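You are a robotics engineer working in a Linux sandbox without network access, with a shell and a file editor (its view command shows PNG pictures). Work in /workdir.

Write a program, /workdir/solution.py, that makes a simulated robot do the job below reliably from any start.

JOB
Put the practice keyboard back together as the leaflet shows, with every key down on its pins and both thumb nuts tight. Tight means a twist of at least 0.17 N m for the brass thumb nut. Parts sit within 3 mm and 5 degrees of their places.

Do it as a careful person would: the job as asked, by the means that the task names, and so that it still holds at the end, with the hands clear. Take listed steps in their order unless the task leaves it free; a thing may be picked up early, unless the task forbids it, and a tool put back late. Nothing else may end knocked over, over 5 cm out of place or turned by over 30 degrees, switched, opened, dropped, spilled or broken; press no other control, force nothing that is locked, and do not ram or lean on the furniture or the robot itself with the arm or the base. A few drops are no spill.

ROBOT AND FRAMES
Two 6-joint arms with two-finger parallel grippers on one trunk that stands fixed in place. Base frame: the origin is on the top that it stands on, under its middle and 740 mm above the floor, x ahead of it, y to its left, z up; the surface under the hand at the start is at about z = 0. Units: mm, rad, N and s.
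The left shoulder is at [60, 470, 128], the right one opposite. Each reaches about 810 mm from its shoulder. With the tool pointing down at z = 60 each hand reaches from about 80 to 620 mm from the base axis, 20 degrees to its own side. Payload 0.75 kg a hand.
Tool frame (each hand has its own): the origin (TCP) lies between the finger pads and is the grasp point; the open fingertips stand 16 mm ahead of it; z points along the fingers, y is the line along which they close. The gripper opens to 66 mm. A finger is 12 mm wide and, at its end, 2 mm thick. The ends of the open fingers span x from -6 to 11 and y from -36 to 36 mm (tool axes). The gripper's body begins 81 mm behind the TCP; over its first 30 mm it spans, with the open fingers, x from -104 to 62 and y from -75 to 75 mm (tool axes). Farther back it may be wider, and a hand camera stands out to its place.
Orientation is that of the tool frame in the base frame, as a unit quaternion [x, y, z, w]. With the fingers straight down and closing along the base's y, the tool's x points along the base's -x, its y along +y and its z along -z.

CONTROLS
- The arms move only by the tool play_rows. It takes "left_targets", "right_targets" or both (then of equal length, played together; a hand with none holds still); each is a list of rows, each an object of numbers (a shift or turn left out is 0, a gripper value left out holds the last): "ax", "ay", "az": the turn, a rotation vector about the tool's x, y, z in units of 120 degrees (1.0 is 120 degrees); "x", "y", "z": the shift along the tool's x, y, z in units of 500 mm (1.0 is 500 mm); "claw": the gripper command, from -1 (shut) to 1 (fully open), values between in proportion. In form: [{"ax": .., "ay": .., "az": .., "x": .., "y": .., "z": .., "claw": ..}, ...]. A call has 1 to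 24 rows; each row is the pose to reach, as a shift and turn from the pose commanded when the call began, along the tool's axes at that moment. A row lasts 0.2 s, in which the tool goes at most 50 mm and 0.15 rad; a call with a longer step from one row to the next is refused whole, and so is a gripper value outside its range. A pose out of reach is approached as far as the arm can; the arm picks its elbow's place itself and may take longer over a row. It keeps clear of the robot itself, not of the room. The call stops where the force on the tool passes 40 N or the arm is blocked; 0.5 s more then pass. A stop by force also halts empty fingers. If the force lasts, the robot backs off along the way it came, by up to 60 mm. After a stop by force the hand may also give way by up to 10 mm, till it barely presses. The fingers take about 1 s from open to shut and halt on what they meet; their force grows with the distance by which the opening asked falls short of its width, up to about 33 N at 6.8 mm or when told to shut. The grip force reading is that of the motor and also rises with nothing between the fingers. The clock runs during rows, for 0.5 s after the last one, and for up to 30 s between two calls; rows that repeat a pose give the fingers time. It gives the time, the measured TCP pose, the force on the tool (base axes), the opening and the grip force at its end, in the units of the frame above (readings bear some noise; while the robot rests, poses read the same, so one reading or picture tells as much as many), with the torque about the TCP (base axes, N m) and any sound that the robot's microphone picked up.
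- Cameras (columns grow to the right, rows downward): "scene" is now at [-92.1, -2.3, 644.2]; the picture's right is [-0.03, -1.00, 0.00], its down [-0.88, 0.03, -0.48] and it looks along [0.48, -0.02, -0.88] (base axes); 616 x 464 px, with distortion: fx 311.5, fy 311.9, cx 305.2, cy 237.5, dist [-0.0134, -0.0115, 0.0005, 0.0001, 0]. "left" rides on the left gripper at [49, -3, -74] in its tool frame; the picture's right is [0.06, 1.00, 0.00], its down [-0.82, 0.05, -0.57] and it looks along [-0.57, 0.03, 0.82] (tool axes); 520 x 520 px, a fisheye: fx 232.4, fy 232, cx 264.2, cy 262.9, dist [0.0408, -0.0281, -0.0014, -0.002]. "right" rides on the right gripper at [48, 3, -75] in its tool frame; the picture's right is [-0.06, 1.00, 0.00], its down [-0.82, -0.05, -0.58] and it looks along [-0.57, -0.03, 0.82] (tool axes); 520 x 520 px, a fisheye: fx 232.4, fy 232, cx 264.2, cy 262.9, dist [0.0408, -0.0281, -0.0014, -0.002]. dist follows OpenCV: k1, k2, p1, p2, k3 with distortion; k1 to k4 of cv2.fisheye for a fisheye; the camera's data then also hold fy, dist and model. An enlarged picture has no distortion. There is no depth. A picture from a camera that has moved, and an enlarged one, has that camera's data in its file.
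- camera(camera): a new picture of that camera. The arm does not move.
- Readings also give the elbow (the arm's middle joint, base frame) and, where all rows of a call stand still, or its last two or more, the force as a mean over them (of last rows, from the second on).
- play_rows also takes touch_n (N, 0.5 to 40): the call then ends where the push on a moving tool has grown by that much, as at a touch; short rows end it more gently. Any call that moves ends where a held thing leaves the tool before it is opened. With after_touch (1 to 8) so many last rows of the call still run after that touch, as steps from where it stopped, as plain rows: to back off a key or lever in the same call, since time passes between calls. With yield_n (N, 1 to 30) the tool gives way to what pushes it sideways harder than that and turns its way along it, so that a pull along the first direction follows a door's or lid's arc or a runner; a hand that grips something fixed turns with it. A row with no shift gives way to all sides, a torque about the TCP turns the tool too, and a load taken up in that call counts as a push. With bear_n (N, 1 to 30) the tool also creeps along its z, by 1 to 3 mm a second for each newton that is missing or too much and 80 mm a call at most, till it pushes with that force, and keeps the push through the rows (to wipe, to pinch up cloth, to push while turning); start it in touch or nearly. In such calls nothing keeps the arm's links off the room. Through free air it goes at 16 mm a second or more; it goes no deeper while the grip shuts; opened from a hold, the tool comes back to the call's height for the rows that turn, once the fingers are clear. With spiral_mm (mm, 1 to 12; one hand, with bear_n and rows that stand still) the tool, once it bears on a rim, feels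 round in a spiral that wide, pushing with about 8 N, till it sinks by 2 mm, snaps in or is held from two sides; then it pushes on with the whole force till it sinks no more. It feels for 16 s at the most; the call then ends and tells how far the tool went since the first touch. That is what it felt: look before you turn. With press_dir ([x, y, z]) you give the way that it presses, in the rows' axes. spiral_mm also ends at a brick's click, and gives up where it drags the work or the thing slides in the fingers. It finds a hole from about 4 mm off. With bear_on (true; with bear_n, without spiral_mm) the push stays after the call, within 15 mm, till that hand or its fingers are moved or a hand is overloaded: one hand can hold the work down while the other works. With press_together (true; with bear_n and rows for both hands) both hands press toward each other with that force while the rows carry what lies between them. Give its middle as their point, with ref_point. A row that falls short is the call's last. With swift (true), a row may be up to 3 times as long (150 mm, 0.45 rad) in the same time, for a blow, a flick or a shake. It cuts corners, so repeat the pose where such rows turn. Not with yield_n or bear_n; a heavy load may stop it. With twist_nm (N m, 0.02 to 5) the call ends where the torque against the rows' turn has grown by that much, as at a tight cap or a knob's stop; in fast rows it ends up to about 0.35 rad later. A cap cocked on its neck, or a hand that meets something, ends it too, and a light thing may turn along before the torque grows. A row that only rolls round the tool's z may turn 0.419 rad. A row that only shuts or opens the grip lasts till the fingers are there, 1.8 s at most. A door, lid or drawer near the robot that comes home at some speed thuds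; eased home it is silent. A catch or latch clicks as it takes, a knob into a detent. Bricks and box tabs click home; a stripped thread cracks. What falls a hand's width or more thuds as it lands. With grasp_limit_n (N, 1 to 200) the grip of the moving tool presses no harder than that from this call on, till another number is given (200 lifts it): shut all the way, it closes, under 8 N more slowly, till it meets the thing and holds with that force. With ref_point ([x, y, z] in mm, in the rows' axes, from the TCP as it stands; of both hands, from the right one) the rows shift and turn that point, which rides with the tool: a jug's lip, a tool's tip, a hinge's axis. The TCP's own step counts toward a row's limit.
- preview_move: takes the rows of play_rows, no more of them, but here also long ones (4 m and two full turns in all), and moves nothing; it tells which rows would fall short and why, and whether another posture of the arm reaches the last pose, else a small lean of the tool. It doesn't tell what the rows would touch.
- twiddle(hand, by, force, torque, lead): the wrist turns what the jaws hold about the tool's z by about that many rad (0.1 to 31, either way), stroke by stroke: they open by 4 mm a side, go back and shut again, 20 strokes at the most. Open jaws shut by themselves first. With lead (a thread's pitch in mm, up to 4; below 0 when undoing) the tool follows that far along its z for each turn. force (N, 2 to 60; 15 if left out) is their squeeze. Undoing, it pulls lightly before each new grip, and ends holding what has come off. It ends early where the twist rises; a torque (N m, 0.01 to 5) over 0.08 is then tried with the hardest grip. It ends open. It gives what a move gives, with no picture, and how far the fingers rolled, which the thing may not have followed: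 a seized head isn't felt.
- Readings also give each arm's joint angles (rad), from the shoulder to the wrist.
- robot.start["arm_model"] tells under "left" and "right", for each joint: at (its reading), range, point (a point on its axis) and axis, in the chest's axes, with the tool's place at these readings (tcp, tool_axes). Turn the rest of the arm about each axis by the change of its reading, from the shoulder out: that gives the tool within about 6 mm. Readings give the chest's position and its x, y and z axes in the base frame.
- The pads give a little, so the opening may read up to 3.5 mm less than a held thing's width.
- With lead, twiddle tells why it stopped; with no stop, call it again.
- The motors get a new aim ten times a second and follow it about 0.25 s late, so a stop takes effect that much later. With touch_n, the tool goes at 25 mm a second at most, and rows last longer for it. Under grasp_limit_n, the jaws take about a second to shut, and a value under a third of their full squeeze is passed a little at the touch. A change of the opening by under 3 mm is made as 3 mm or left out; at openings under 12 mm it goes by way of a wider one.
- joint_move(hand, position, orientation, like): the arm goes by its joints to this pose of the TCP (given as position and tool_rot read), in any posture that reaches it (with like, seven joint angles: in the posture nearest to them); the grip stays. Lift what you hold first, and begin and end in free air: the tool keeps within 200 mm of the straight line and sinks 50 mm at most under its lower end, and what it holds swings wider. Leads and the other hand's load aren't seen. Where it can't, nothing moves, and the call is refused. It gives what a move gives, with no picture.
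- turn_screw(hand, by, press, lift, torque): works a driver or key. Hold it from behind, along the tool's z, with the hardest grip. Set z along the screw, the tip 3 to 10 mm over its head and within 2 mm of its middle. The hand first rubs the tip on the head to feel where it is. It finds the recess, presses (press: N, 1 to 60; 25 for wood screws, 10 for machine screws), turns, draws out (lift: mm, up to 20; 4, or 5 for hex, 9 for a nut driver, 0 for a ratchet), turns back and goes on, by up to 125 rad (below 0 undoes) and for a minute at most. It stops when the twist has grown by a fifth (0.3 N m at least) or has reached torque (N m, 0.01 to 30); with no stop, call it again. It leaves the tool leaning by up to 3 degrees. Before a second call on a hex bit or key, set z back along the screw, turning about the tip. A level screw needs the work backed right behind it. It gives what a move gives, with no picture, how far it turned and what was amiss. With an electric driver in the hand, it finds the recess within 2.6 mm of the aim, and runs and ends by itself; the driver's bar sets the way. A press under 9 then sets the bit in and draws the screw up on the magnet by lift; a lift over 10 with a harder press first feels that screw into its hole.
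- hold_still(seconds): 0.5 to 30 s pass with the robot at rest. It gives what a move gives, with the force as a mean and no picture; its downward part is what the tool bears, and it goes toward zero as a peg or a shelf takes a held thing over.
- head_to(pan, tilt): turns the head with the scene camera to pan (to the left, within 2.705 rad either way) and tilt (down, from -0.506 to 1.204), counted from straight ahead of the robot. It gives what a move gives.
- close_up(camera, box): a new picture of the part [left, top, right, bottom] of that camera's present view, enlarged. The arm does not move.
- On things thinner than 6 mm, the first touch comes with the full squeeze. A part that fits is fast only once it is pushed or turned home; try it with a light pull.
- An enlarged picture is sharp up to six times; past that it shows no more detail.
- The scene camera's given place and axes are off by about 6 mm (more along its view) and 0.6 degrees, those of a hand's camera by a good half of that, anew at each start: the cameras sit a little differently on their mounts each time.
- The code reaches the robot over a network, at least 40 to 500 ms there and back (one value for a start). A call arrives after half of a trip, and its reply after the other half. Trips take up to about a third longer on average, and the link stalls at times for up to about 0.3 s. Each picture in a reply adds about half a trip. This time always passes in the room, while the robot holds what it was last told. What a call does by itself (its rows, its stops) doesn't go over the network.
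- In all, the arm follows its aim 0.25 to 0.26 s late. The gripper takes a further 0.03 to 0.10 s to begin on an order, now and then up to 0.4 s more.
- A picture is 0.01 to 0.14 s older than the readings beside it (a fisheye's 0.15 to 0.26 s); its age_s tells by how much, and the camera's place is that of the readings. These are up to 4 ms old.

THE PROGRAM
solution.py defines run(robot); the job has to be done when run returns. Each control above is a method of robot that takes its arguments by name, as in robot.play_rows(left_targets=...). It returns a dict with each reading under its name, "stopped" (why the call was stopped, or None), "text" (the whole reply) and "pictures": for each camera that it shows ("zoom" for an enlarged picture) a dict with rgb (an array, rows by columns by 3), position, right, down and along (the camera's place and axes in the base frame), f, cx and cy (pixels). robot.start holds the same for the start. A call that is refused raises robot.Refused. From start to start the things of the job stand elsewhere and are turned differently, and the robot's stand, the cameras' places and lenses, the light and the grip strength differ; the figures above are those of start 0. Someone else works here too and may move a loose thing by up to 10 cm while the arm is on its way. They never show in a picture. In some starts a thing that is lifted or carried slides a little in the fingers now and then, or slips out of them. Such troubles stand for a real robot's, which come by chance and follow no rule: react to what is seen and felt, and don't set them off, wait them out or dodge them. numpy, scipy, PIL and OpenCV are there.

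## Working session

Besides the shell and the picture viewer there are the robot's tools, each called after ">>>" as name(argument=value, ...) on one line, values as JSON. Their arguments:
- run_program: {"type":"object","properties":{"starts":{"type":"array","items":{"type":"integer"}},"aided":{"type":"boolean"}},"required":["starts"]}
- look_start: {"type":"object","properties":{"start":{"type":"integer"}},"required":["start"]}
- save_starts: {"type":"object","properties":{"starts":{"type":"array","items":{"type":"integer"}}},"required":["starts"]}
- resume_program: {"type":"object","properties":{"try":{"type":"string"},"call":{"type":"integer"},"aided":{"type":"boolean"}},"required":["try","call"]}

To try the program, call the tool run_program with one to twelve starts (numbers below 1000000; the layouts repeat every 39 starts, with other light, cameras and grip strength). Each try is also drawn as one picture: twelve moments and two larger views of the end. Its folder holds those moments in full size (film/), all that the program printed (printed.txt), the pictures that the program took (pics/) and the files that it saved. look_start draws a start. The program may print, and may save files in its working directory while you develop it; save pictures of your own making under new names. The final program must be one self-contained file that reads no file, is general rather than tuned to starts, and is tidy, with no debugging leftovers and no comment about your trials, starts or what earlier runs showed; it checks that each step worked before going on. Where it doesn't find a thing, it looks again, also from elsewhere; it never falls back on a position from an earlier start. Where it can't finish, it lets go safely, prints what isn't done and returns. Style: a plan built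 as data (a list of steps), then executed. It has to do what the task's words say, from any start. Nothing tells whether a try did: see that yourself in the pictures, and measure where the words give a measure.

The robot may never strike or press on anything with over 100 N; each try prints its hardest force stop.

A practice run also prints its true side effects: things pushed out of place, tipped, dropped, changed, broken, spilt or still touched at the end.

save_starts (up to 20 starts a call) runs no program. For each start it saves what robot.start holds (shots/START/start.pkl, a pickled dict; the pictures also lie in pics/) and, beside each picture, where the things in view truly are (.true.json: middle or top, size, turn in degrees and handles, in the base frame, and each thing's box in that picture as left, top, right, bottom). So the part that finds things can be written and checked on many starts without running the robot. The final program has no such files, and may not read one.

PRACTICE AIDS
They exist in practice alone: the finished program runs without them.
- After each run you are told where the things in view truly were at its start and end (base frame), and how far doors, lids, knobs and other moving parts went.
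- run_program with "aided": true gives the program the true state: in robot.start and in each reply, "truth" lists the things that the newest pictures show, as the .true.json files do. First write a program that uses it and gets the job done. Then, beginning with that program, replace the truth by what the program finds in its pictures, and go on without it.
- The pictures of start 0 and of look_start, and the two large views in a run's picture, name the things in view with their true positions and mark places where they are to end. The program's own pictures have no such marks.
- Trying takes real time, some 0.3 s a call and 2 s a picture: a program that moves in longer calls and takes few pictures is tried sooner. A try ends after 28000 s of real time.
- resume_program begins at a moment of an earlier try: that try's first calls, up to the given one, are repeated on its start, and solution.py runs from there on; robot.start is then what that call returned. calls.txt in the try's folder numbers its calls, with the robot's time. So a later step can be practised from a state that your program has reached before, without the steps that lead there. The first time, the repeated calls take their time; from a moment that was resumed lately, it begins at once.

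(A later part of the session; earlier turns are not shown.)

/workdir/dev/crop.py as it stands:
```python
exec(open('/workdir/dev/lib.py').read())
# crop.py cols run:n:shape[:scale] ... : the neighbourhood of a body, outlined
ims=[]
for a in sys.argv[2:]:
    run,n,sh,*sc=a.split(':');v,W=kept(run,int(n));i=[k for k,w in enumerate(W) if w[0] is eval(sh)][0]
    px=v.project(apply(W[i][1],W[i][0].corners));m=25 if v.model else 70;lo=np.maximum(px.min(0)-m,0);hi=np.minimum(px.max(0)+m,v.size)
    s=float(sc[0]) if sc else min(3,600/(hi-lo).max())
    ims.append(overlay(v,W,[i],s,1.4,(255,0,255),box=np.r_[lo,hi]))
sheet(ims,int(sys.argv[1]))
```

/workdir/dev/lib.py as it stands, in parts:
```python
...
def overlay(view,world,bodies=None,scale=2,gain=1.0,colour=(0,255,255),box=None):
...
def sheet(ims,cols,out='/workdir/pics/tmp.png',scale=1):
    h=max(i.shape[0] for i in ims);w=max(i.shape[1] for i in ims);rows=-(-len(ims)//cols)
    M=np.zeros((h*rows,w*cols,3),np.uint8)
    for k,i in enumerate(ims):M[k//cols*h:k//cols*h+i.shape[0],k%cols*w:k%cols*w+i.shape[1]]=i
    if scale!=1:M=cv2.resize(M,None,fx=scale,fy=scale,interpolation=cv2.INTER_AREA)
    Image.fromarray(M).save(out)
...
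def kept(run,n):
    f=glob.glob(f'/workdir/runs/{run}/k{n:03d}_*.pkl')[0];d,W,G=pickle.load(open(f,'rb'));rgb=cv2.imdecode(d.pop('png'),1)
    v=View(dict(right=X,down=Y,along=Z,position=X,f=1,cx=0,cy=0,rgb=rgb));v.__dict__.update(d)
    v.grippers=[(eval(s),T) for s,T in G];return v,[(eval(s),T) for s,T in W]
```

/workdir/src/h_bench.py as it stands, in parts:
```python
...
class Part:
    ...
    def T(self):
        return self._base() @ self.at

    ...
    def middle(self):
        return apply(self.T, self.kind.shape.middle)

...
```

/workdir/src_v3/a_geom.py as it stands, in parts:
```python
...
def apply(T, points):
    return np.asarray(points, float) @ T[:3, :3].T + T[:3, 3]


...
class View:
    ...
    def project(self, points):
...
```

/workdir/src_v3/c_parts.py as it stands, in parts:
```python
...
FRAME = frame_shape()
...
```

```bash
cd /workdir && ./tr 032_start135 1965 2027 'zzz' | cut -c1-150; cat > dev/ends.py <<'E'
exec(open('/workdir/dev/lib.py').read())
# ends.py cols run:n:shape ... : zoom on both ends of a long body
ims=[]
for a in sys.argv[2:]:
    run,n,sh=a.split(':');v,W=kept(run,int(n));i=[k for k,w in enumerate(W) if w[0] is eval(sh)][0];S,T=W[i]
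    fr=[k for k,w in enumerate(W) if w[0] is FRAME]
    for e in (0,1):
        p=S.middle.copy();p[0]=S.bounds[e,0]*0.93
        c=v.project(apply(T,p[None]))[0]
        if not np.all((c>0)&(c<v.size)): continue
        m=np.linalg.norm(v.project(apply(T,p[None])+[25*v.T[:3,0]])[0]-c)
        ims.append(overlay(v,W,[i]+fr,190/m,2.5,(255,0,255),box=np.r_[np.maximum(c-m,0),np.minimum(c+m,v.size)]))
sheet(ims,int(sys.argv[1]))
E
python dev/ends.py 3 032_start135:207:SLAT 032_start135:208:SLAT 032_start135:213:SLAT 032_start135:214:SLAT 032_start135:215:SLAT 032_start135:216:SLAT
```

```text
1965 sight front slat 0.91 129 [ 0.18 0.29 -0.47 -0.08 -1.29 -0.12] [k204]
1965 route front slat 4.0 [('left', array([-0., -0., 20.]), array([-0., 0., -1.]), 0)]
1965 travel left [263. -16. 119.] via 2 margin 2.5 q [1.15 0.67 0.94 0.03 1.56 2.68]
1969 follow left [ -6. -16. -4. 1. -6. -11.]
1971 frame 0.68 0.69 156 [-0.14 1.07 -0.74 -0.21 -0.03 -0.18]
1973 frame 0.66 0.62 514 [ 0.12 -1.15 0.74 0.32 0.03 0.18]
1973 sight front slat 0.62 243 [ 0.67 -0.53 1.98 0.01 -1.9 0.01] [k205] [k206]
1973 seen [ 4.91 -3.36 69.33 5.5 -3.41 65.3 ]
1975 glide left None [ 0.78 0.21 0.28 -0.39 -0.19 -0.18] [ -1. -6. 10. -0. -12. -5.] F [-0.5, 0.0, 1.1]
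1975 at 46.5 [ 0.61 -0.08 47.5 1.26 -0.08 46.1 ]
1977 glide left None [-0.6 0.76 -1.88 -0.01 0.19 -0.14] [-1. -2. 10. 3. -7. -4.] F [-0.2, 1.0, 0.3]
1977 at 40.5 [-0.93 0.71 38.64 -0.43 0.71 38.61]
1978 frame 0.68 0.71 112 [ 0.12 0.26 -0.79 -0.01 -0.13 0.1 ]
1980 frame 0.59 0.60 545 [ 0.29 -1.4 1.05 0.23 0.1 0.03]
1980 sight front slat 0.73 282 [-0.13 -0.12 -0.55 -0.14 -0.16 -0.01] [k207] [k208]
1980 seen [-1.27 0.5 39.37 -0.39 0.49 38.87]
1982 glide left None [-0.37 -0.16 -0.74 0.1 0.05 -0.05] [ 1. 2. -1. 0. 1. -0.] F [-0.4, 0.7, 2.0]
1982 at 34.5 [-0.37 -0.14 33.57 -0.21 -0.14 33.93]
1983 glide left None [-0.43 -0.44 1.28 -0.11 0.02 -0.01] [ 1. -1. -2. 1. 2. 0.] F [1.9, -4.0, 1.6]
1983 at 28.5 [-0.36 -0.55 29.98 -0.32 -0.55 29.58]
1985 glide left None [-0.49 -0.44 -0.56 0.08 0.15 0.04] [ 0. 3. -4. 2. 3. 1.] F [0.2, -1.1, 2.1]
1985 at 20.2 [-0.45 -0.42 19.49 -0.58 -0.42 19.78]
1986 glide left 0 [-0.41 0.25 -1.21 0.12 0.17 0.11] [-0. 2. 1. 2. 0. 2.] F [3.7, -9.7, -0.9]
1986 at 18.2 [-0.25 0.3 16.78 -0.65 0.3 17.2 ]
1988 glide left None [ 0.49 -0.66 -0.35 0.2 -0.03 -0.02] [ 0. 6. -10. -2. 7. 1.] F [-0.8, 1.6, -2.8]
1988 at 27.2 [ 0.57 -0.56 26.47 0.65 -0.57 27.19]
1989 glide left None [-0.32 -0.36 1.26 -0.06 0.19 0.07] [-0. 0. -5. 3. 5. 1.] F [3.5, -7.9, 0.5]
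1989 at 23.2 [-0.22 -0.43 24.57 -0.46 -0.43 24.37]
1991 glide left None [-0.26 0.67 -1.04 0.14 0.04 0.05] [ 0. -0. 4. -0. -1. 1.] F [-0.9, 1.1, 1.5]
1991 at 20.2 [-0.14 0.73 18.9 -0.3 0.73 19.4 ]
1992 glide left 0 [-0.32 0.39 -0.23 0.19 0.07 0.04] [ 0. 1. -1. -0. 3. 1.] F [-1.5, 3.1, -0.4]
1992 at 18.2 [-0.24 0.48 17.63 -0.36 0.48 18.3 ]
1995 glide left 0 [ 0.07 0.21 0.1 -0.04 0.06 -0.21] [-1. -1. 1. 1. -0. -5.] F [-0.7, 0.9, 0.5]
1995 at 11.7 [-0.32 0.17 11.87 0.44 0.17 11.73]
1998 frame 0.68 0.64 105 [ 0.19 -0.18 0.53 0.26 -0. 0.2 ]
2001 frame 0.62 0.67 433 [-0.27 -1.14 1.21 0.08 0.16 -0.11]
2002 sight front slat 0.23 250 [-0.58 0.28 1.34 -0.3 -0.19 -0.09] [k209] [k210]
2002 sight front slat 0.69 200 [-2.18 -0.44 0.98 -0.31 6.71 -0.14] [k211] [k212]
2002 seen [-4.75 0.23 13.52 -2.91 0.21 11.16]
2007 frame 0.70 0.58 85 [ 0.49 0.03 0.32 0. -0.14 0.05]
2011 frame 0.63 0.70 410 [-0.7 -1.23 0.91 0.07 0.23 -0.16]
2011 sight front slat 0.70 190 [ 0.12 0.17 0.5 -0.02 -0.56 0.02] [k213] [k214]
2011 seen [-5.06 0.47 14. -3.1 0.45 11.56]
2018 grip left 14.0 13.9 0.0 None
2022 glide left None [ 0.28 -0.4 -0.85 -0.24 -0.07 0.11] [-0. -1. 5. 1. -8. 1.] F [-0.4, 0.0, -3.9]
2024 grip left 50 49.9 0.1 None
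2025 frame 0.63 0.70 172 [-1.23 -0.03 -0.7 -0.05 0.04 -0.26]
2026 frame 0.67 0.77 402 [ 0.48 -1.17 1.55 0.07 0.29 0.08]
2026 sight front slat 0.87 168 [ 0.9 0.1 0.36 0. -1.03 -0.01] [k215] [k216]
2026 SEATED front slat 0.87 [1.12 0.11 0.34 1.14 0.11 0.37]
2026 == seating the red rail t 1600.5 call 726
2027 route red rail 1.6 [('right', array([0., 0., 5.]), array([-0.3, 0. , -1. ]), 0)]
2027 travel left [280. 470. 280.] via 2 margin 2.0 q [ 0.01 -0.41 1.81 0.02 1.8 -0.03]
```

View /workdir/pics/tmp.png

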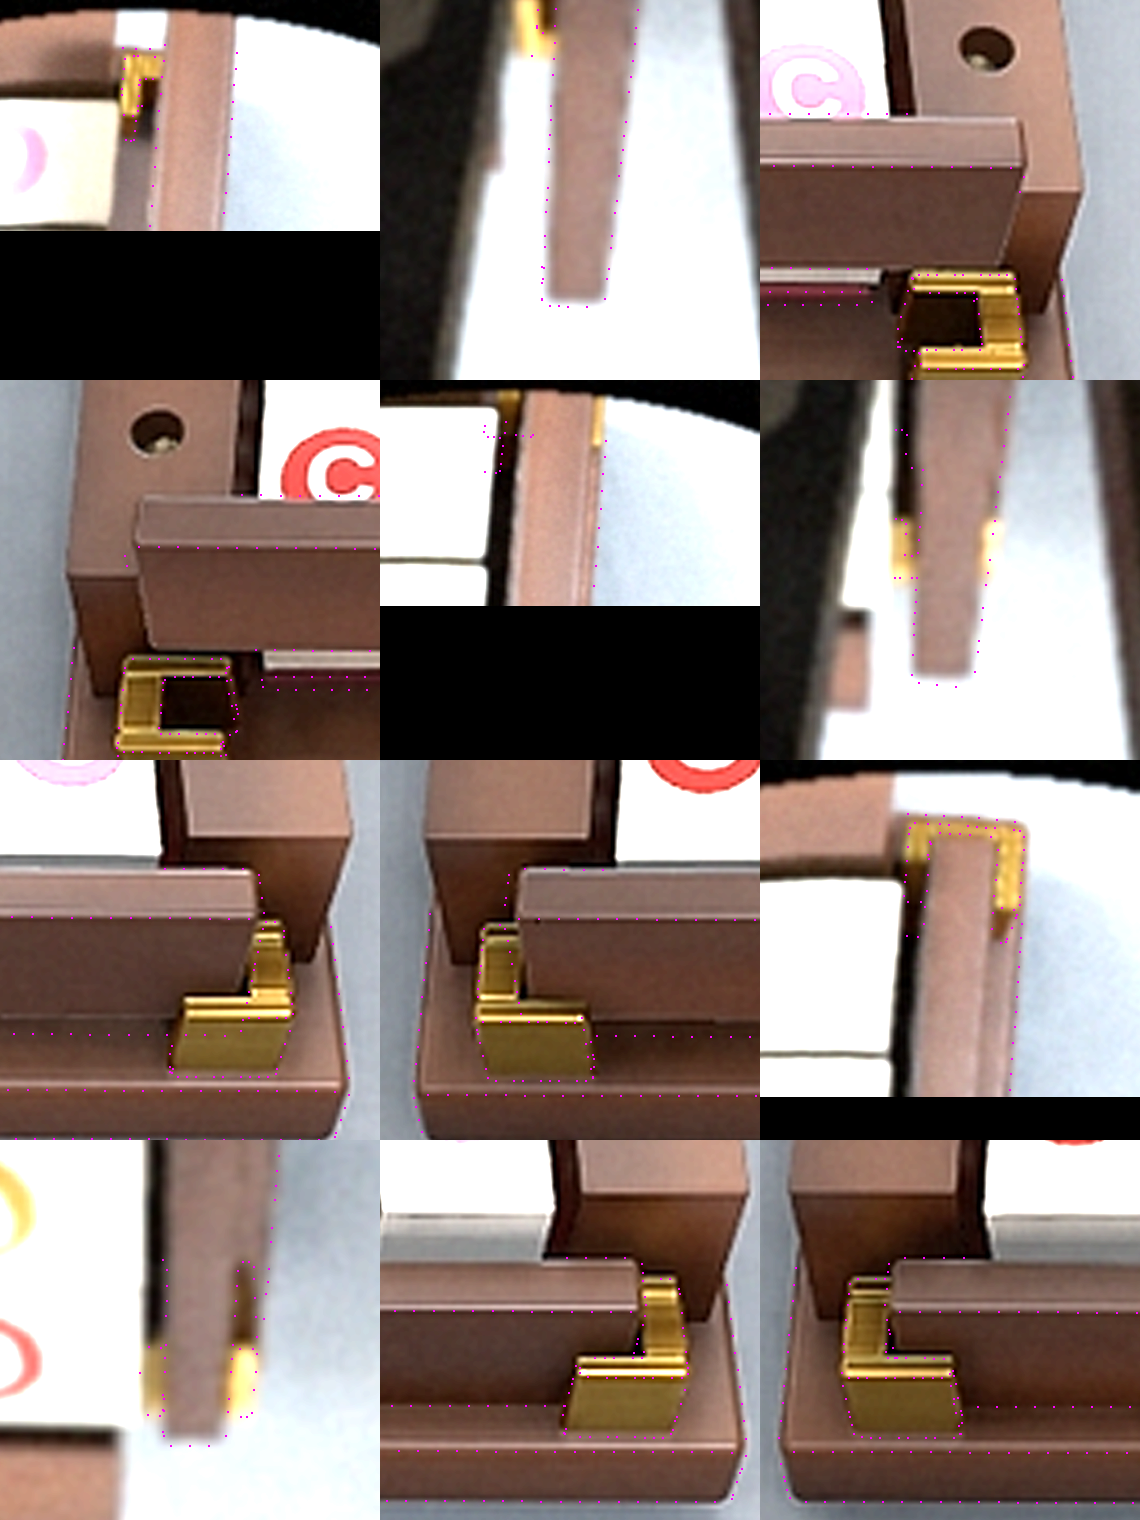

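```bash
cd /workdir && sed -i 's/190\/m,2.5/150\/m,2.5/; s/25\*v.T/20*v.T/' dev/ends.py && python dev/ends.py 4 032_start128:219:SLAT 032_start128:220:SLAT 032_start131:193:SLAT 032_start131:194:SLAT 032_start135:174:SLAT 032_start135:175:SLAT 032_start141:182:SLAT 032_start141:183:SLAT
```

```text
(no output)
```

View /workdir/pics/tmp.png

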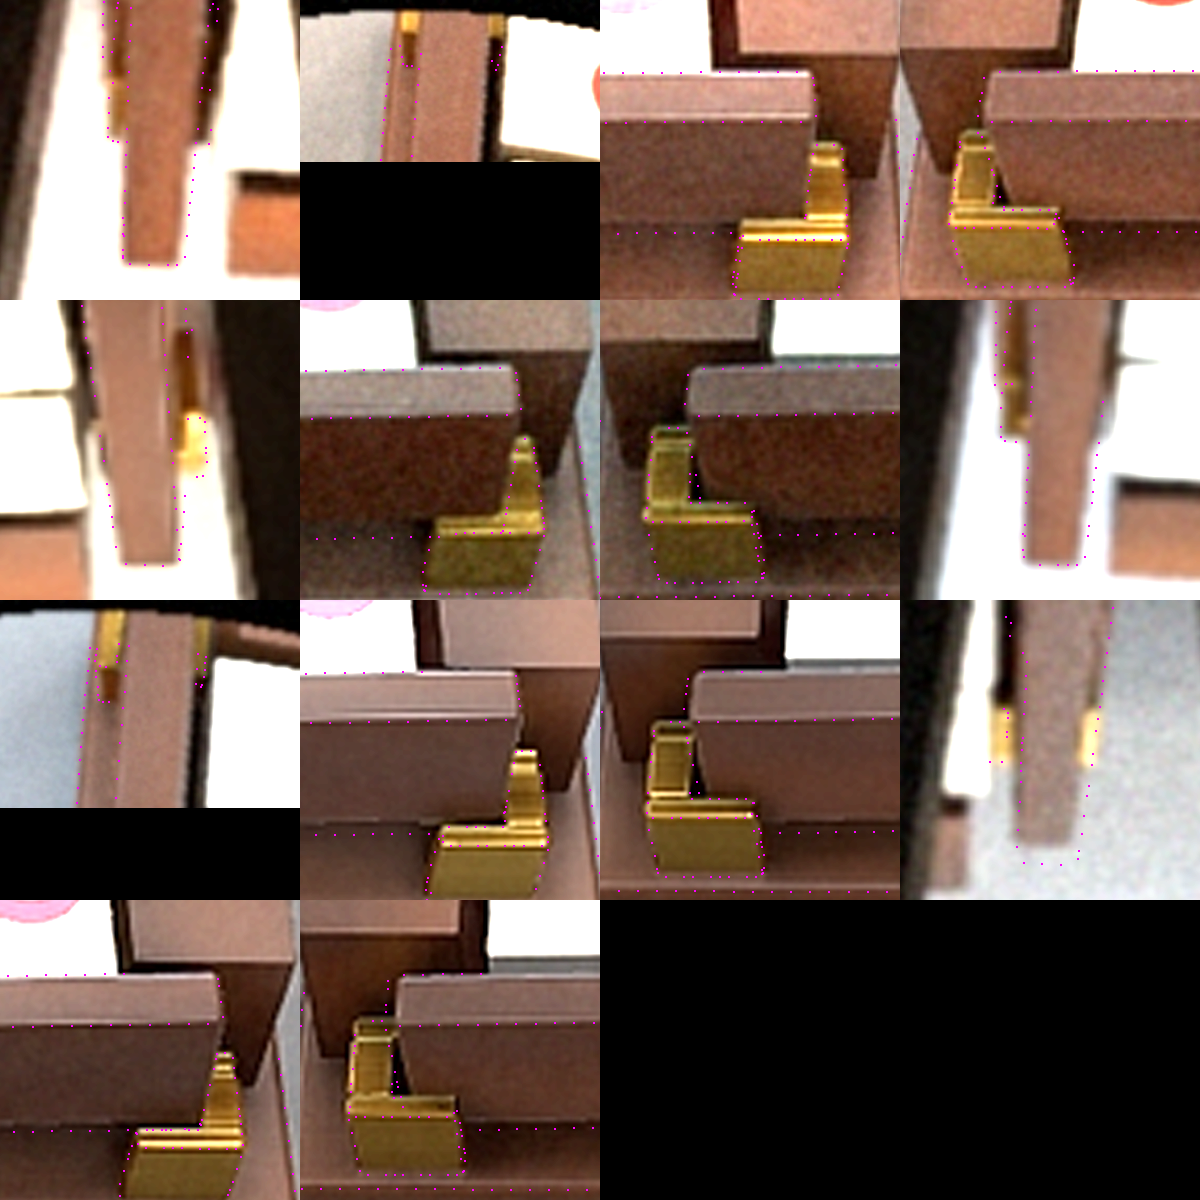

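```bash
cd /workdir && f() { sed 's/\(\[k[0-9]*\]\)\(\[k[0-9]*\]\)\(\[k[0-9]*\]\)\+/\1\2../g; s/route [a-z]* [a-z]*//g' | grep -v "^ *$"; }; for r in 128 153; do echo "#### $r"; ./sl 032_start$r "rail" | f; done; echo "### 124"; ./sl 032_start124 "right cheek" | f; echo "### 128";  ./sl 032_start128 "left cheek" | f; echo; for r in 124 126 131 135 141 149; do ./sl 032_start$r "rail" | f | grep "seen\|SEATED" | tail -n +2 | cut -c1-150; echo; done
```

```text
#### 128
2409 == seating the red rail t 1563.7 call 845
   2.8 [('left', ([-50., 0., 4.]), ([0., 0., -1.]), 0)] [k266][k267].. 0.0 [('left', ([-49., 0., 6.]), ([-0., -0., -1.]), 0)] [k269][k270]
  2441 seen [-0.5 -1.4 53.0 0.0 -1.4 53.1]  h36/36 h32/32[k271][k272]
  2447 seen [1.4 -0.2 32.4 1.3 -0.2 32.2]  h29/28 h26/26 h23/22 h12/15[k273][k274]
  2462 seen [-1.1 0.7 22.1 -1.1 0.4 10.4]  h35/35
  2466 TROUBLE seating the red rail Trouble("the red rail didn't find its guides")[k275][k276]..
2484 == seating the red rail t 1623.1 call 886
   0.0 [('left', ([-47., -0., 7.]), ([-0., -0., -1.]), 0)] [k279][k280]
  2491 seen [-3.4 -2.9 53.8 -1.9 -2.9 55.4]  h37/36 h30/31[k281][k282]
  2496 seen [-0.0 0.2 30.9 0.5 0.2 30.4]  h29/30 h23/23 h36/36 h32/32 h31/30 h23/23 h31/32 h32/31 h29/29 h26/27 h24/23 h18/19[k283][k284]
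  2520 seen [-1.5 0.9 19.8 -1.1 0.9 20.4]  h15/14 h10/9 h3/3 h2/1 h2/1 h2/1[k285][k286]
  2551 seen [-0.4 -0.9 2.6 0.7 -0.9 0.8] [k287][k288]
  2558 SEATED red rail 0.7 [-0.3 -0.8 1.2 0.6 -0.8 -0.2] 
#### 153
2011 == seating the red rail t 1557.5 call 720
   3.7 [('left', ([-25., 0., 5.]), ([0.3, 0. , -1.]), 0)] [k190][k191].. 0.0 [('left', ([-16., -0., 5.]), ([0.3, 0. , -1.]), 0)] [k195][k196]
  2046 seen [0.6 -0.7 37.5 2.2 -0.8 45.1]  h37/37 h32/32[k197][k198]
  2054 seen [-1.2 -0.8 32.9 0.6 -0.8 31.8]  h31/31 h26/27 h36/36 h31/31 h29/29 h26/25 h26/25 h26/25[k199][k200]..
  2087 seen [3.4 -9.6 24.7 1.1 -9.7 25.]  h25/24 h25/24 h25/24 h25/24 h24/25[k207][k208]
  2128 seen [-2.1 -2.2 24.8 -2.3 -2.2 25.6]  h25/26 h25/25 h25/25 h20/21[k209][k210]
  2161 seen [-3.5 0.3 24.7 -0.0 0.1 16.4]  h35/35
  2168 TROUBLE seating the red rail Trouble("the red rail didn't find its guides")[k211][k212]..
2191 == seating the red rail t 1656.3 call 779
   0.0 [('left', ([-24., -0., 5.]), ([0.2, -0. , -1.]), 0)] [k215][k216]
  2198 seen [3.9 0.5 52.8 2.2 0.5 54.1]  h36/37 h32/32[k217][k218]
  2205 seen [-0.7 -1.2 32.4 -0.4 -1.2 32.2]  h28/29 h27/27 h20/20[k219][k220]
  2213 seen [-0.0 0.7 19.6 0.9 0.7 18.9]  h10/11 h1/2 h-0/0[k221][k222]
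  2229 seen [-1.1 -0.4 0.8 -0.4 -0.4 0.4] [k223][k224]
  2239 SEATED red rail 0.6 [-0.5 -0.3 0.0 -0.5 -0.3 0.1] 
### 124
1591 == seating the right cheek t 1150.7 call 625
   12.3 [('left', ([-18., 0., 17.]), ([0.3, -1. , -0.]), 0), ('right', ([18., 0., 26.]), ([0., 0., -1.]), 0)] [k156][k157].. 11.0 [('left', ([-17., -1., 17.]), ([0.3, -1. , 0.]), 0), ('right', ([18., 0., 26.]), ([0., 0., -1.]), 0)] [k159][k160].. 2.4 [('right', ([17., -0., 26.]), ([0., -0., -1.]), 0)] [k162][k163]
  1673 seen [1.8 4.9 67.0 1.8 4.1 67.1]  h50/51 h42/43[k164][k165]
  1680 seen [0.2 4.7 42.4 0.2 4.6 42.5]  h34/34 h32/32 h39/39 h37/37 h32/33 h31/31 h38/38 h36/36 h34/34 h31/32 h31/31 h31/31[k166][k167]
  1704 seen [0.8 2.1 30.6 0.8 2.3 30.4]  h30/30 h30/30 h30/30 h30/30 h30/30[k168][k169]
  1728 seen [0.6 2.2 31.0 0.6 2.4 30.4]  h31/31 h31/31 h30/31 h30/31 h30/31[k170][k171]
  1751 seen [0.3 2.2 30.5 0.3 2.1 30.0]  h30/30 h30/30 h30/30 h30/30 h30/30[k172][k173]
  1775 seen [-0.2 2.0 30.8 -0.2 1.8 30.6]  h31/31 h30/31 h43/43
  1786 TROUBLE seating the right cheek Trouble("the cheek didn't find its guides")[k174][k175]..
1828 == seating the right cheek t 1333.3 call 725
   3.0 [('right', ([0., 0., 26.]), ([0., 0., -1.]), 0)] [k201][k202].. 2.2 [('right', ([-0., 0., 26.]), ([-0., 0., -1.]), 0)] [k204][k205]
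  1867 seen [-2.5 3.5 64.4 -2.5 3.9 62.7]  h49/48 h41/42[k206][k207]
  1873 seen [1.3 -1.2 42.0 1.3 -1.2 43.5]  h33/33 h30/30 h38/37 h36/36 h32/32 h31/31 h24/24[k208][k209]
  1885 seen [-0.4 0.1 24.2 -0.4 0.0 24.4]  h16/16 h11/11[k210][k211]
  1893 seen [0.2 -0.1 10.5 0.2 -0.1 10.6] [k212][k213]
  1900 SEATED right cheek 0.8 [0.9 0.4 0.8 0.9 -0.2 1.] 
### 128
1528 == seating the left cheek t 1046.2 call 567
   3.3 [('left', ([0., 0., 26.]), ([0., 0., -1.]), 0)] [k144][k145].. 2.1 [('left', ([1., 0., 27.]), ([-0., 0., -1.]), 0)] [k147][k148]
  1569 seen [4.6 -7.7 61.6 4.6 -6.3 62.0]  h46/46 h41/41[k149][k150]
  1575 seen [-0.9 -4.1 42.4 -0.9 -3.9 41.8]  h33/33 h31/31 h39/39 h36/37 h32/33 h32/32 h30/30 h30/30[k151][k152]
  1598 seen [0.9 -0.8 31. 0.9 -1.5 31.5]  h31/32 h31/32 h31/32 h31/32 h31/31[k153][k154]
  1625 seen [0.8 -1.1 30.9 0.8 -1.6 31.5]  h31/31 h31/31 h31/31 h31/31 h31/31[k155][k156]
  1652 seen [0.5 -1.3 30.9 0.5 -1.5 31.2]  h31/31 h31/32 h31/31 h31/31 h31/31[k157][k158]
  1679 seen [0.8 -1.2 30.2 0.8 -1.3 30.8]  h30/31 h30/31 h43/43
  1693 TROUBLE seating the left cheek Trouble("the cheek didn't find its guides")[k159][k160]..
1717 == seating the left cheek t 1148.8 call 637
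   2.2 [('left', ([0., -2., 24.]), ([0.1, -0.2, -1.]), 0)] [k187][k188]
  1726 seen [4.4 -7.8 57.5 4.1 -6.4 63.2]  h46/46 h41/41[k189][k190]
  1732 seen [-1.3 -3.4 40.9 -1.3 -4.1 41.2]  h33/33 h31/31 h25/25[k191][k192]
  1739 seen [-0.3 -1.3 25.7 -0.3 -1.1 25.9]  h18/18 h11/11 h10/10[k193][k194]
  1757 seen [-0.0 -1.1 10.8 -0.0 -1.2 10.8] [k195][k196]
  1765 SEATED left cheek 0.8 [-0.1 0.1 -0.1 -0.1 0.1 -0.3] 

  2017 seen [0.2 0.5 33.5 -0.7 0.5 34.2]  h31/32 h23/23 h21/21[k234][k235]
  2025 seen [0.4 -0.6 21.1 0.4 -0.6 21.2]  h11/11 h3/3 h0/1 h1/1 h1/1[k236][k237]
  2045 seen [0.1 0.7 1.1 -0.1 0.7 0.3] [k238][k239]
  2054 SEATED red rail 0.7 [-0.2 0.4 1.1 -0.4 0.4 0.2] 

  1996 seen [-1.2 -0.2 30.8 -0.2 -0.2 31.6]  h25/26 h27/27 h32/32 h33/34 h28/27 h26/25 h20/20[k310][k311]
  2008 seen [-0.4 -0.5 20.0 -0.2 -0.5 19.9]  h9/9 h2/2 h1/1[k312][k313]
  2016 seen [-0.5 -0.0 1.5 -0.4 -0.0 0.6] [k314][k315]
  2024 SEATED red rail 0.7 [-0.5 0.0 0.8 -0.4 0.0 -0.3] 

  2664 seen [-0.1 -0.7 29.2 -0.8 -0.7 28.5]  h26/25 h25/26 h21/23 h16/13[k256][k257]
  2674 seen [-0.6 -0.8 15. -0.4 -0.9 13.2]  h9/10 h2/3 h2/2 h1/1[k258][k259]
  2686 seen [-1.0 -1.0 1.7 -0.8 -1.0 1.2] [k260][k261]
  2694 SEATED red rail 0.7 [-1.5 -0.7 1.2 -1.0 -0.7 0.3] 

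  2067 seen [-1.0 -0.5 31.6 -1.3 -0.5 30.9]  h27/26 h27/27 h39/40 h35/36 h29/30 h25/25 h19/20[k224][k225]
  2081 seen [0.1 0.0 19.1 0.3 0.0 19.1]  h12/12 h4/5 h1/2 h1/1[k226][k227]
  2100 seen [-0.0 -0.2 1.7 -0.3 -0.2 0.8] [k228][k229]
  2110 SEATED red rail 0.7 [0.5 -0.3 0.2 -0.3 -0.3 0.3] 

  1998 seen [-1.2 -0.2 39.8 -0.7 -0.2 42.0]  h31/31 h28/29 h22/22[k234][k235]
  2006 seen [-0.5 -0.9 22.0 -0.9 -0.9 22.6]  h22/21[k236][k237]
  2015 seen [-0.6 -1. 21.7 -0.7 -1. 21.0]  h18/19 h16/18 h11/12 h5/6 h3/3 h3/4 h2/1[k238][k239]
  2045 seen [-0.5 -0.5 1.5 -0.9 -0.5 1.2] [k240][k241]
  2053 SEATED red rail 0.7 [-0.6 -0.3 0.9 -0.7 -0.3 0.6] 

  1846 seen [0.0 -1.6 32.0 0.4 -1.6 31.6]  h26/26 h24/22 h18/17[k189][k190]
  1857 seen [-0.9 0.1 18.0 -1.3 0.1 17.9]  h11/11 h2/2 h2/2 h2/2 h2/2[k191][k192]
  1886 seen [0.0 0.7 2.3 0.3 0.7 1.4] [k193][k194]
  1896 SEATED red rail 0.7 [0.8 0.5 0.7 0.9 0.5 0.0] 
```

```bash
cd /workdir && ./tr 032_start124 1665 1730 'zzz' | cut -c1-150; python dev/crop.py 4 032_start124:164:CHEEK:2 032_start124:166:CHEEK:2 032_start124:167:CHEEK 032_start124:165:CHEEK
```

```text
1667 follow left [ 4. 4. 5. 0. 1. -5.]
1668 sight cheek 0.63 138 [ 0.47 -0.28 0.3 0.1 -0.07 0.32] [k161]
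1668 route right cheek 2.4 [('right', array([17., -0., 26.]), array([ 0., -0., -1.]), 0)]
1668 travel right [ 346. -125. 123.] via 2 margin 2.0 q [ 0.86 0.37 1.42 -0.03 1.37 0.83]
1671 follow right [ 2. -16. -14. -3. 3. 10.]
1672 frame 0.68 0.57 149 [ 0.04 -0.42 -0.39 -0.2 0.06 0. ]
1673 frame 0.71 0.62 689 [-0.64 0.22 -0.39 -0.06 -0.07 -0.19]
1673 sight cheek 0.43 260 [ 0.22 0.27 1.74 0.69 1.11 -0.23] [k162] [k163]
1673 seen [ 1.89 4.94 67.09 1.89 4.1 67.14]
1676 glide right None [ 1.4 1.3 3.82 0.28 -0.68 -0.26] [ 2. -4. -6. -6. -1. 8.] F [0.5, -0.8, -0.1]
1676 at 46.5 [ 1.66 1.9 49.67 1.65 1.57 50.53]
1677 glide right None [ 0.43 0.67 2.02 0.23 -0.22 -0.22] [ 0. -3. -3. -0. -0. 4.] F [-0.2, 0.7, 1.8]
1677 at 40.5 [ 0.4 1.18 42.31 0.4 0.9 42.59]
1678 frame 0.66 0.45 131 [-0.17 -0.02 0.04 -0.02 -0.04 0.03]
1679 frame 0.71 0.61 659 [-0.3 0.22 -0.56 -0.03 -0.09 -0.21]
1680 sight cheek 0.71 254 [-0.3 1.65 0.01 6.54 0.1 0.16] [k164] [k165]
1680 seen [ 0.23 4.71 42.46 0.23 4.6 42.58]
1681 glide right None [0.59 0.09 0.84 0.13 0.03 0.08] [-2. -0. -3. 2. 1. -4.] F [-3.6, -4.5, -0.8]
1681 at 32.7 [ 0.44 0.19 33.57 0.44 0.3 33.53]
1683 glide right 0 [ 0.71 0.25 1.39 0.07 -0.01 0.02] [-1. 0. -5. 1. 4. -2.] F [0.8, 1.1, 1.2]
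1683 at 30.7 [ 0.59 0.37 32.09 0.59 0.39 32.1 ]
1684 glide right None [ 0.48 0.61 -0.48 0.15 -0.05 -0.17] [-0. 1. -1. 1. -3. 3.] F [1.6, 1.1, -2.3]
1684 at 39.7 [ 0.37 0.99 39.16 0.37 0.77 39.23]
1685 glide right None [ 0.71 0.99 1.5 0.23 -0.19 0.16] [ 0. -1. -4. -0. -1. -3.] F [0.6, 1.1, 1.8]
1685 at 35.7 [ 0.71 1.09 37.01 0.71 1.3 37.25]
1687 glide right None [ 0.19 0.05 -0.1 0.12 -0.11 -0.09] [-0. -1. 2. -0. -4. 2.] F [-0.5, -0.5, 0.4]
1687 at 32.7 [ 0.15 0.3 32.49 0.15 0.2 32.64]
1688 glide right 0 [ 0.68 0.22 0.16 0.07 -0.08 -0.1 ] [-1. 1. -2. -0. -1. 1.] F [-3.5, -4.1, 0.8]
1688 at 30.7 [ 0.61 0.45 30.78 0.61 0.32 30.89]
1690 glide right None [ 0.01 -0.38 -1.53 -0.32 0.18 -0.22] [-0. 5. -2. -1. 4. 3.] F [0.4, -0.5, -4.2]
1690 at 39.7 [-0.27 -0.28 38.35 -0.27 -0.56 38.12]
1691 glide right None [ 0.2 0.08 0.75 0.16 -0.11 0.15] [-0. -3. 1. -0. -2. -3.] F [5.3, 6.3, 0.1]
1691 at 35.7 [ 0.14 0.15 36.34 0.14 0.34 36.48]
1692 glide right None [ 0.21 -0.04 1.67 0.18 -0.13 0.2 ] [-0. -4. 1. -0. -1. -4.] F [0.7, 0.2, 2.4]
1692 at 32.7 [ 0.17 -0. 34.24 0.17 0.25 34.41]
1694 glide right 0 [ 0.14 -0.09 0.86 0.09 -0.09 -0.08] [-0. -2. 0. -0. -0. 1.] F [0.6, 1.4, 0.9]
1694 at 30.7 [ 0.08 0.14 31.47 0.08 0.03 31.58]
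1697 glide right 0 [ 0.38 0.27 6.65 0.26 -0.22 -0.02] [-0. -9. -9. -0. 12. -1.] F [0.8, 1.2, 13.5]
1697 at 24.2 [ 0.42 0.56 30.63 0.42 0.53 30.91]
1701 glide right 4 [ 0.47 0.36 3.59 0.34 -0.29 -0.01] [-0. -7. -2. -0. 1. -0.] F [3.4, 3.0, 16.3]
1701 at 27.2 [ 0.56 0.69 30.51 0.56 0.68 30.87]
1702 frame 0.67 0.36 119 [ 0.02 0. 0.43 -0.02 -0.11 -0.22]
1704 frame 0.72 0.57 645 [-0.43 0.2 -0.72 0. 0.03 -0.01]
1704 sight cheek 0.74 248 [-0.07 0.89 0.25 2.83 0.39 -0.11] [k166] [k167]
1704 seen [ 0.8 2.19 30.69 0.8 2.32 30.45]
1709 glide right 4 [ 1.09 1.87 3.11 0.53 -0.39 0.16] [ 1. -4. -6. -0. -3. -2.] F [-0.4, -1.5, 9.1]
1709 at 27.2 [ 0.98 1.86 29.92 0.98 2.06 30.42]
1713 glide right 4 [ 0.65 1.23 2.99 0.5 -0.41 0.07] [ 1. -6. -1. -1. -4. 0.] F [-1.1, -1.4, 10.8]
1713 at 27.2 [ 0.94 2.22 29.79 0.94 2.31 30.3 ]
1717 glide right 4 [ 0.36 2.39 2.92 0.5 -0.36 0.23] [ 3. -3. -6. 0. -2. -1.] F [0.5, 3.4, 14.1]
1717 at 27.2 [ 1.04 1.98 29.76 1.04 2.27 30.22]
1720 glide right 4 [ 1.72 1.62 3. 0.51 -0.37 0.23] [-1. -3. -7. -0. -2. -4.] F [0.8, 0.9, 12.2]
1720 at 27.2 [ 1.04 1.98 29.83 1.04 2.27 30.29]
1724 glide right 4 [-0.17 1.14 2.97 0.51 -0.25 0.15] [ 1. -7. 0. 2. -3. -2.] F [-2.9, -2.1, 11.2]
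1724 at 27.2 [ 0.8 1.97 29.91 0.8 2.15 30.23]
1725 frame 0.68 0.47 87 [ 0.09 -0.55 -0.57 -0.02 -0.06 -0.12]
1727 frame 0.72 0.61 627 [-0.38 0.78 -0.32 0.06 0.01 0.11]
1728 sight cheek 0.71 240 [-0.12 -0.09 0.12 -0.28 0.62 -0.07] [k168] [k169]
1728 seen [ 0.65 2.23 31.02 0.65 2.47 30.49]
```

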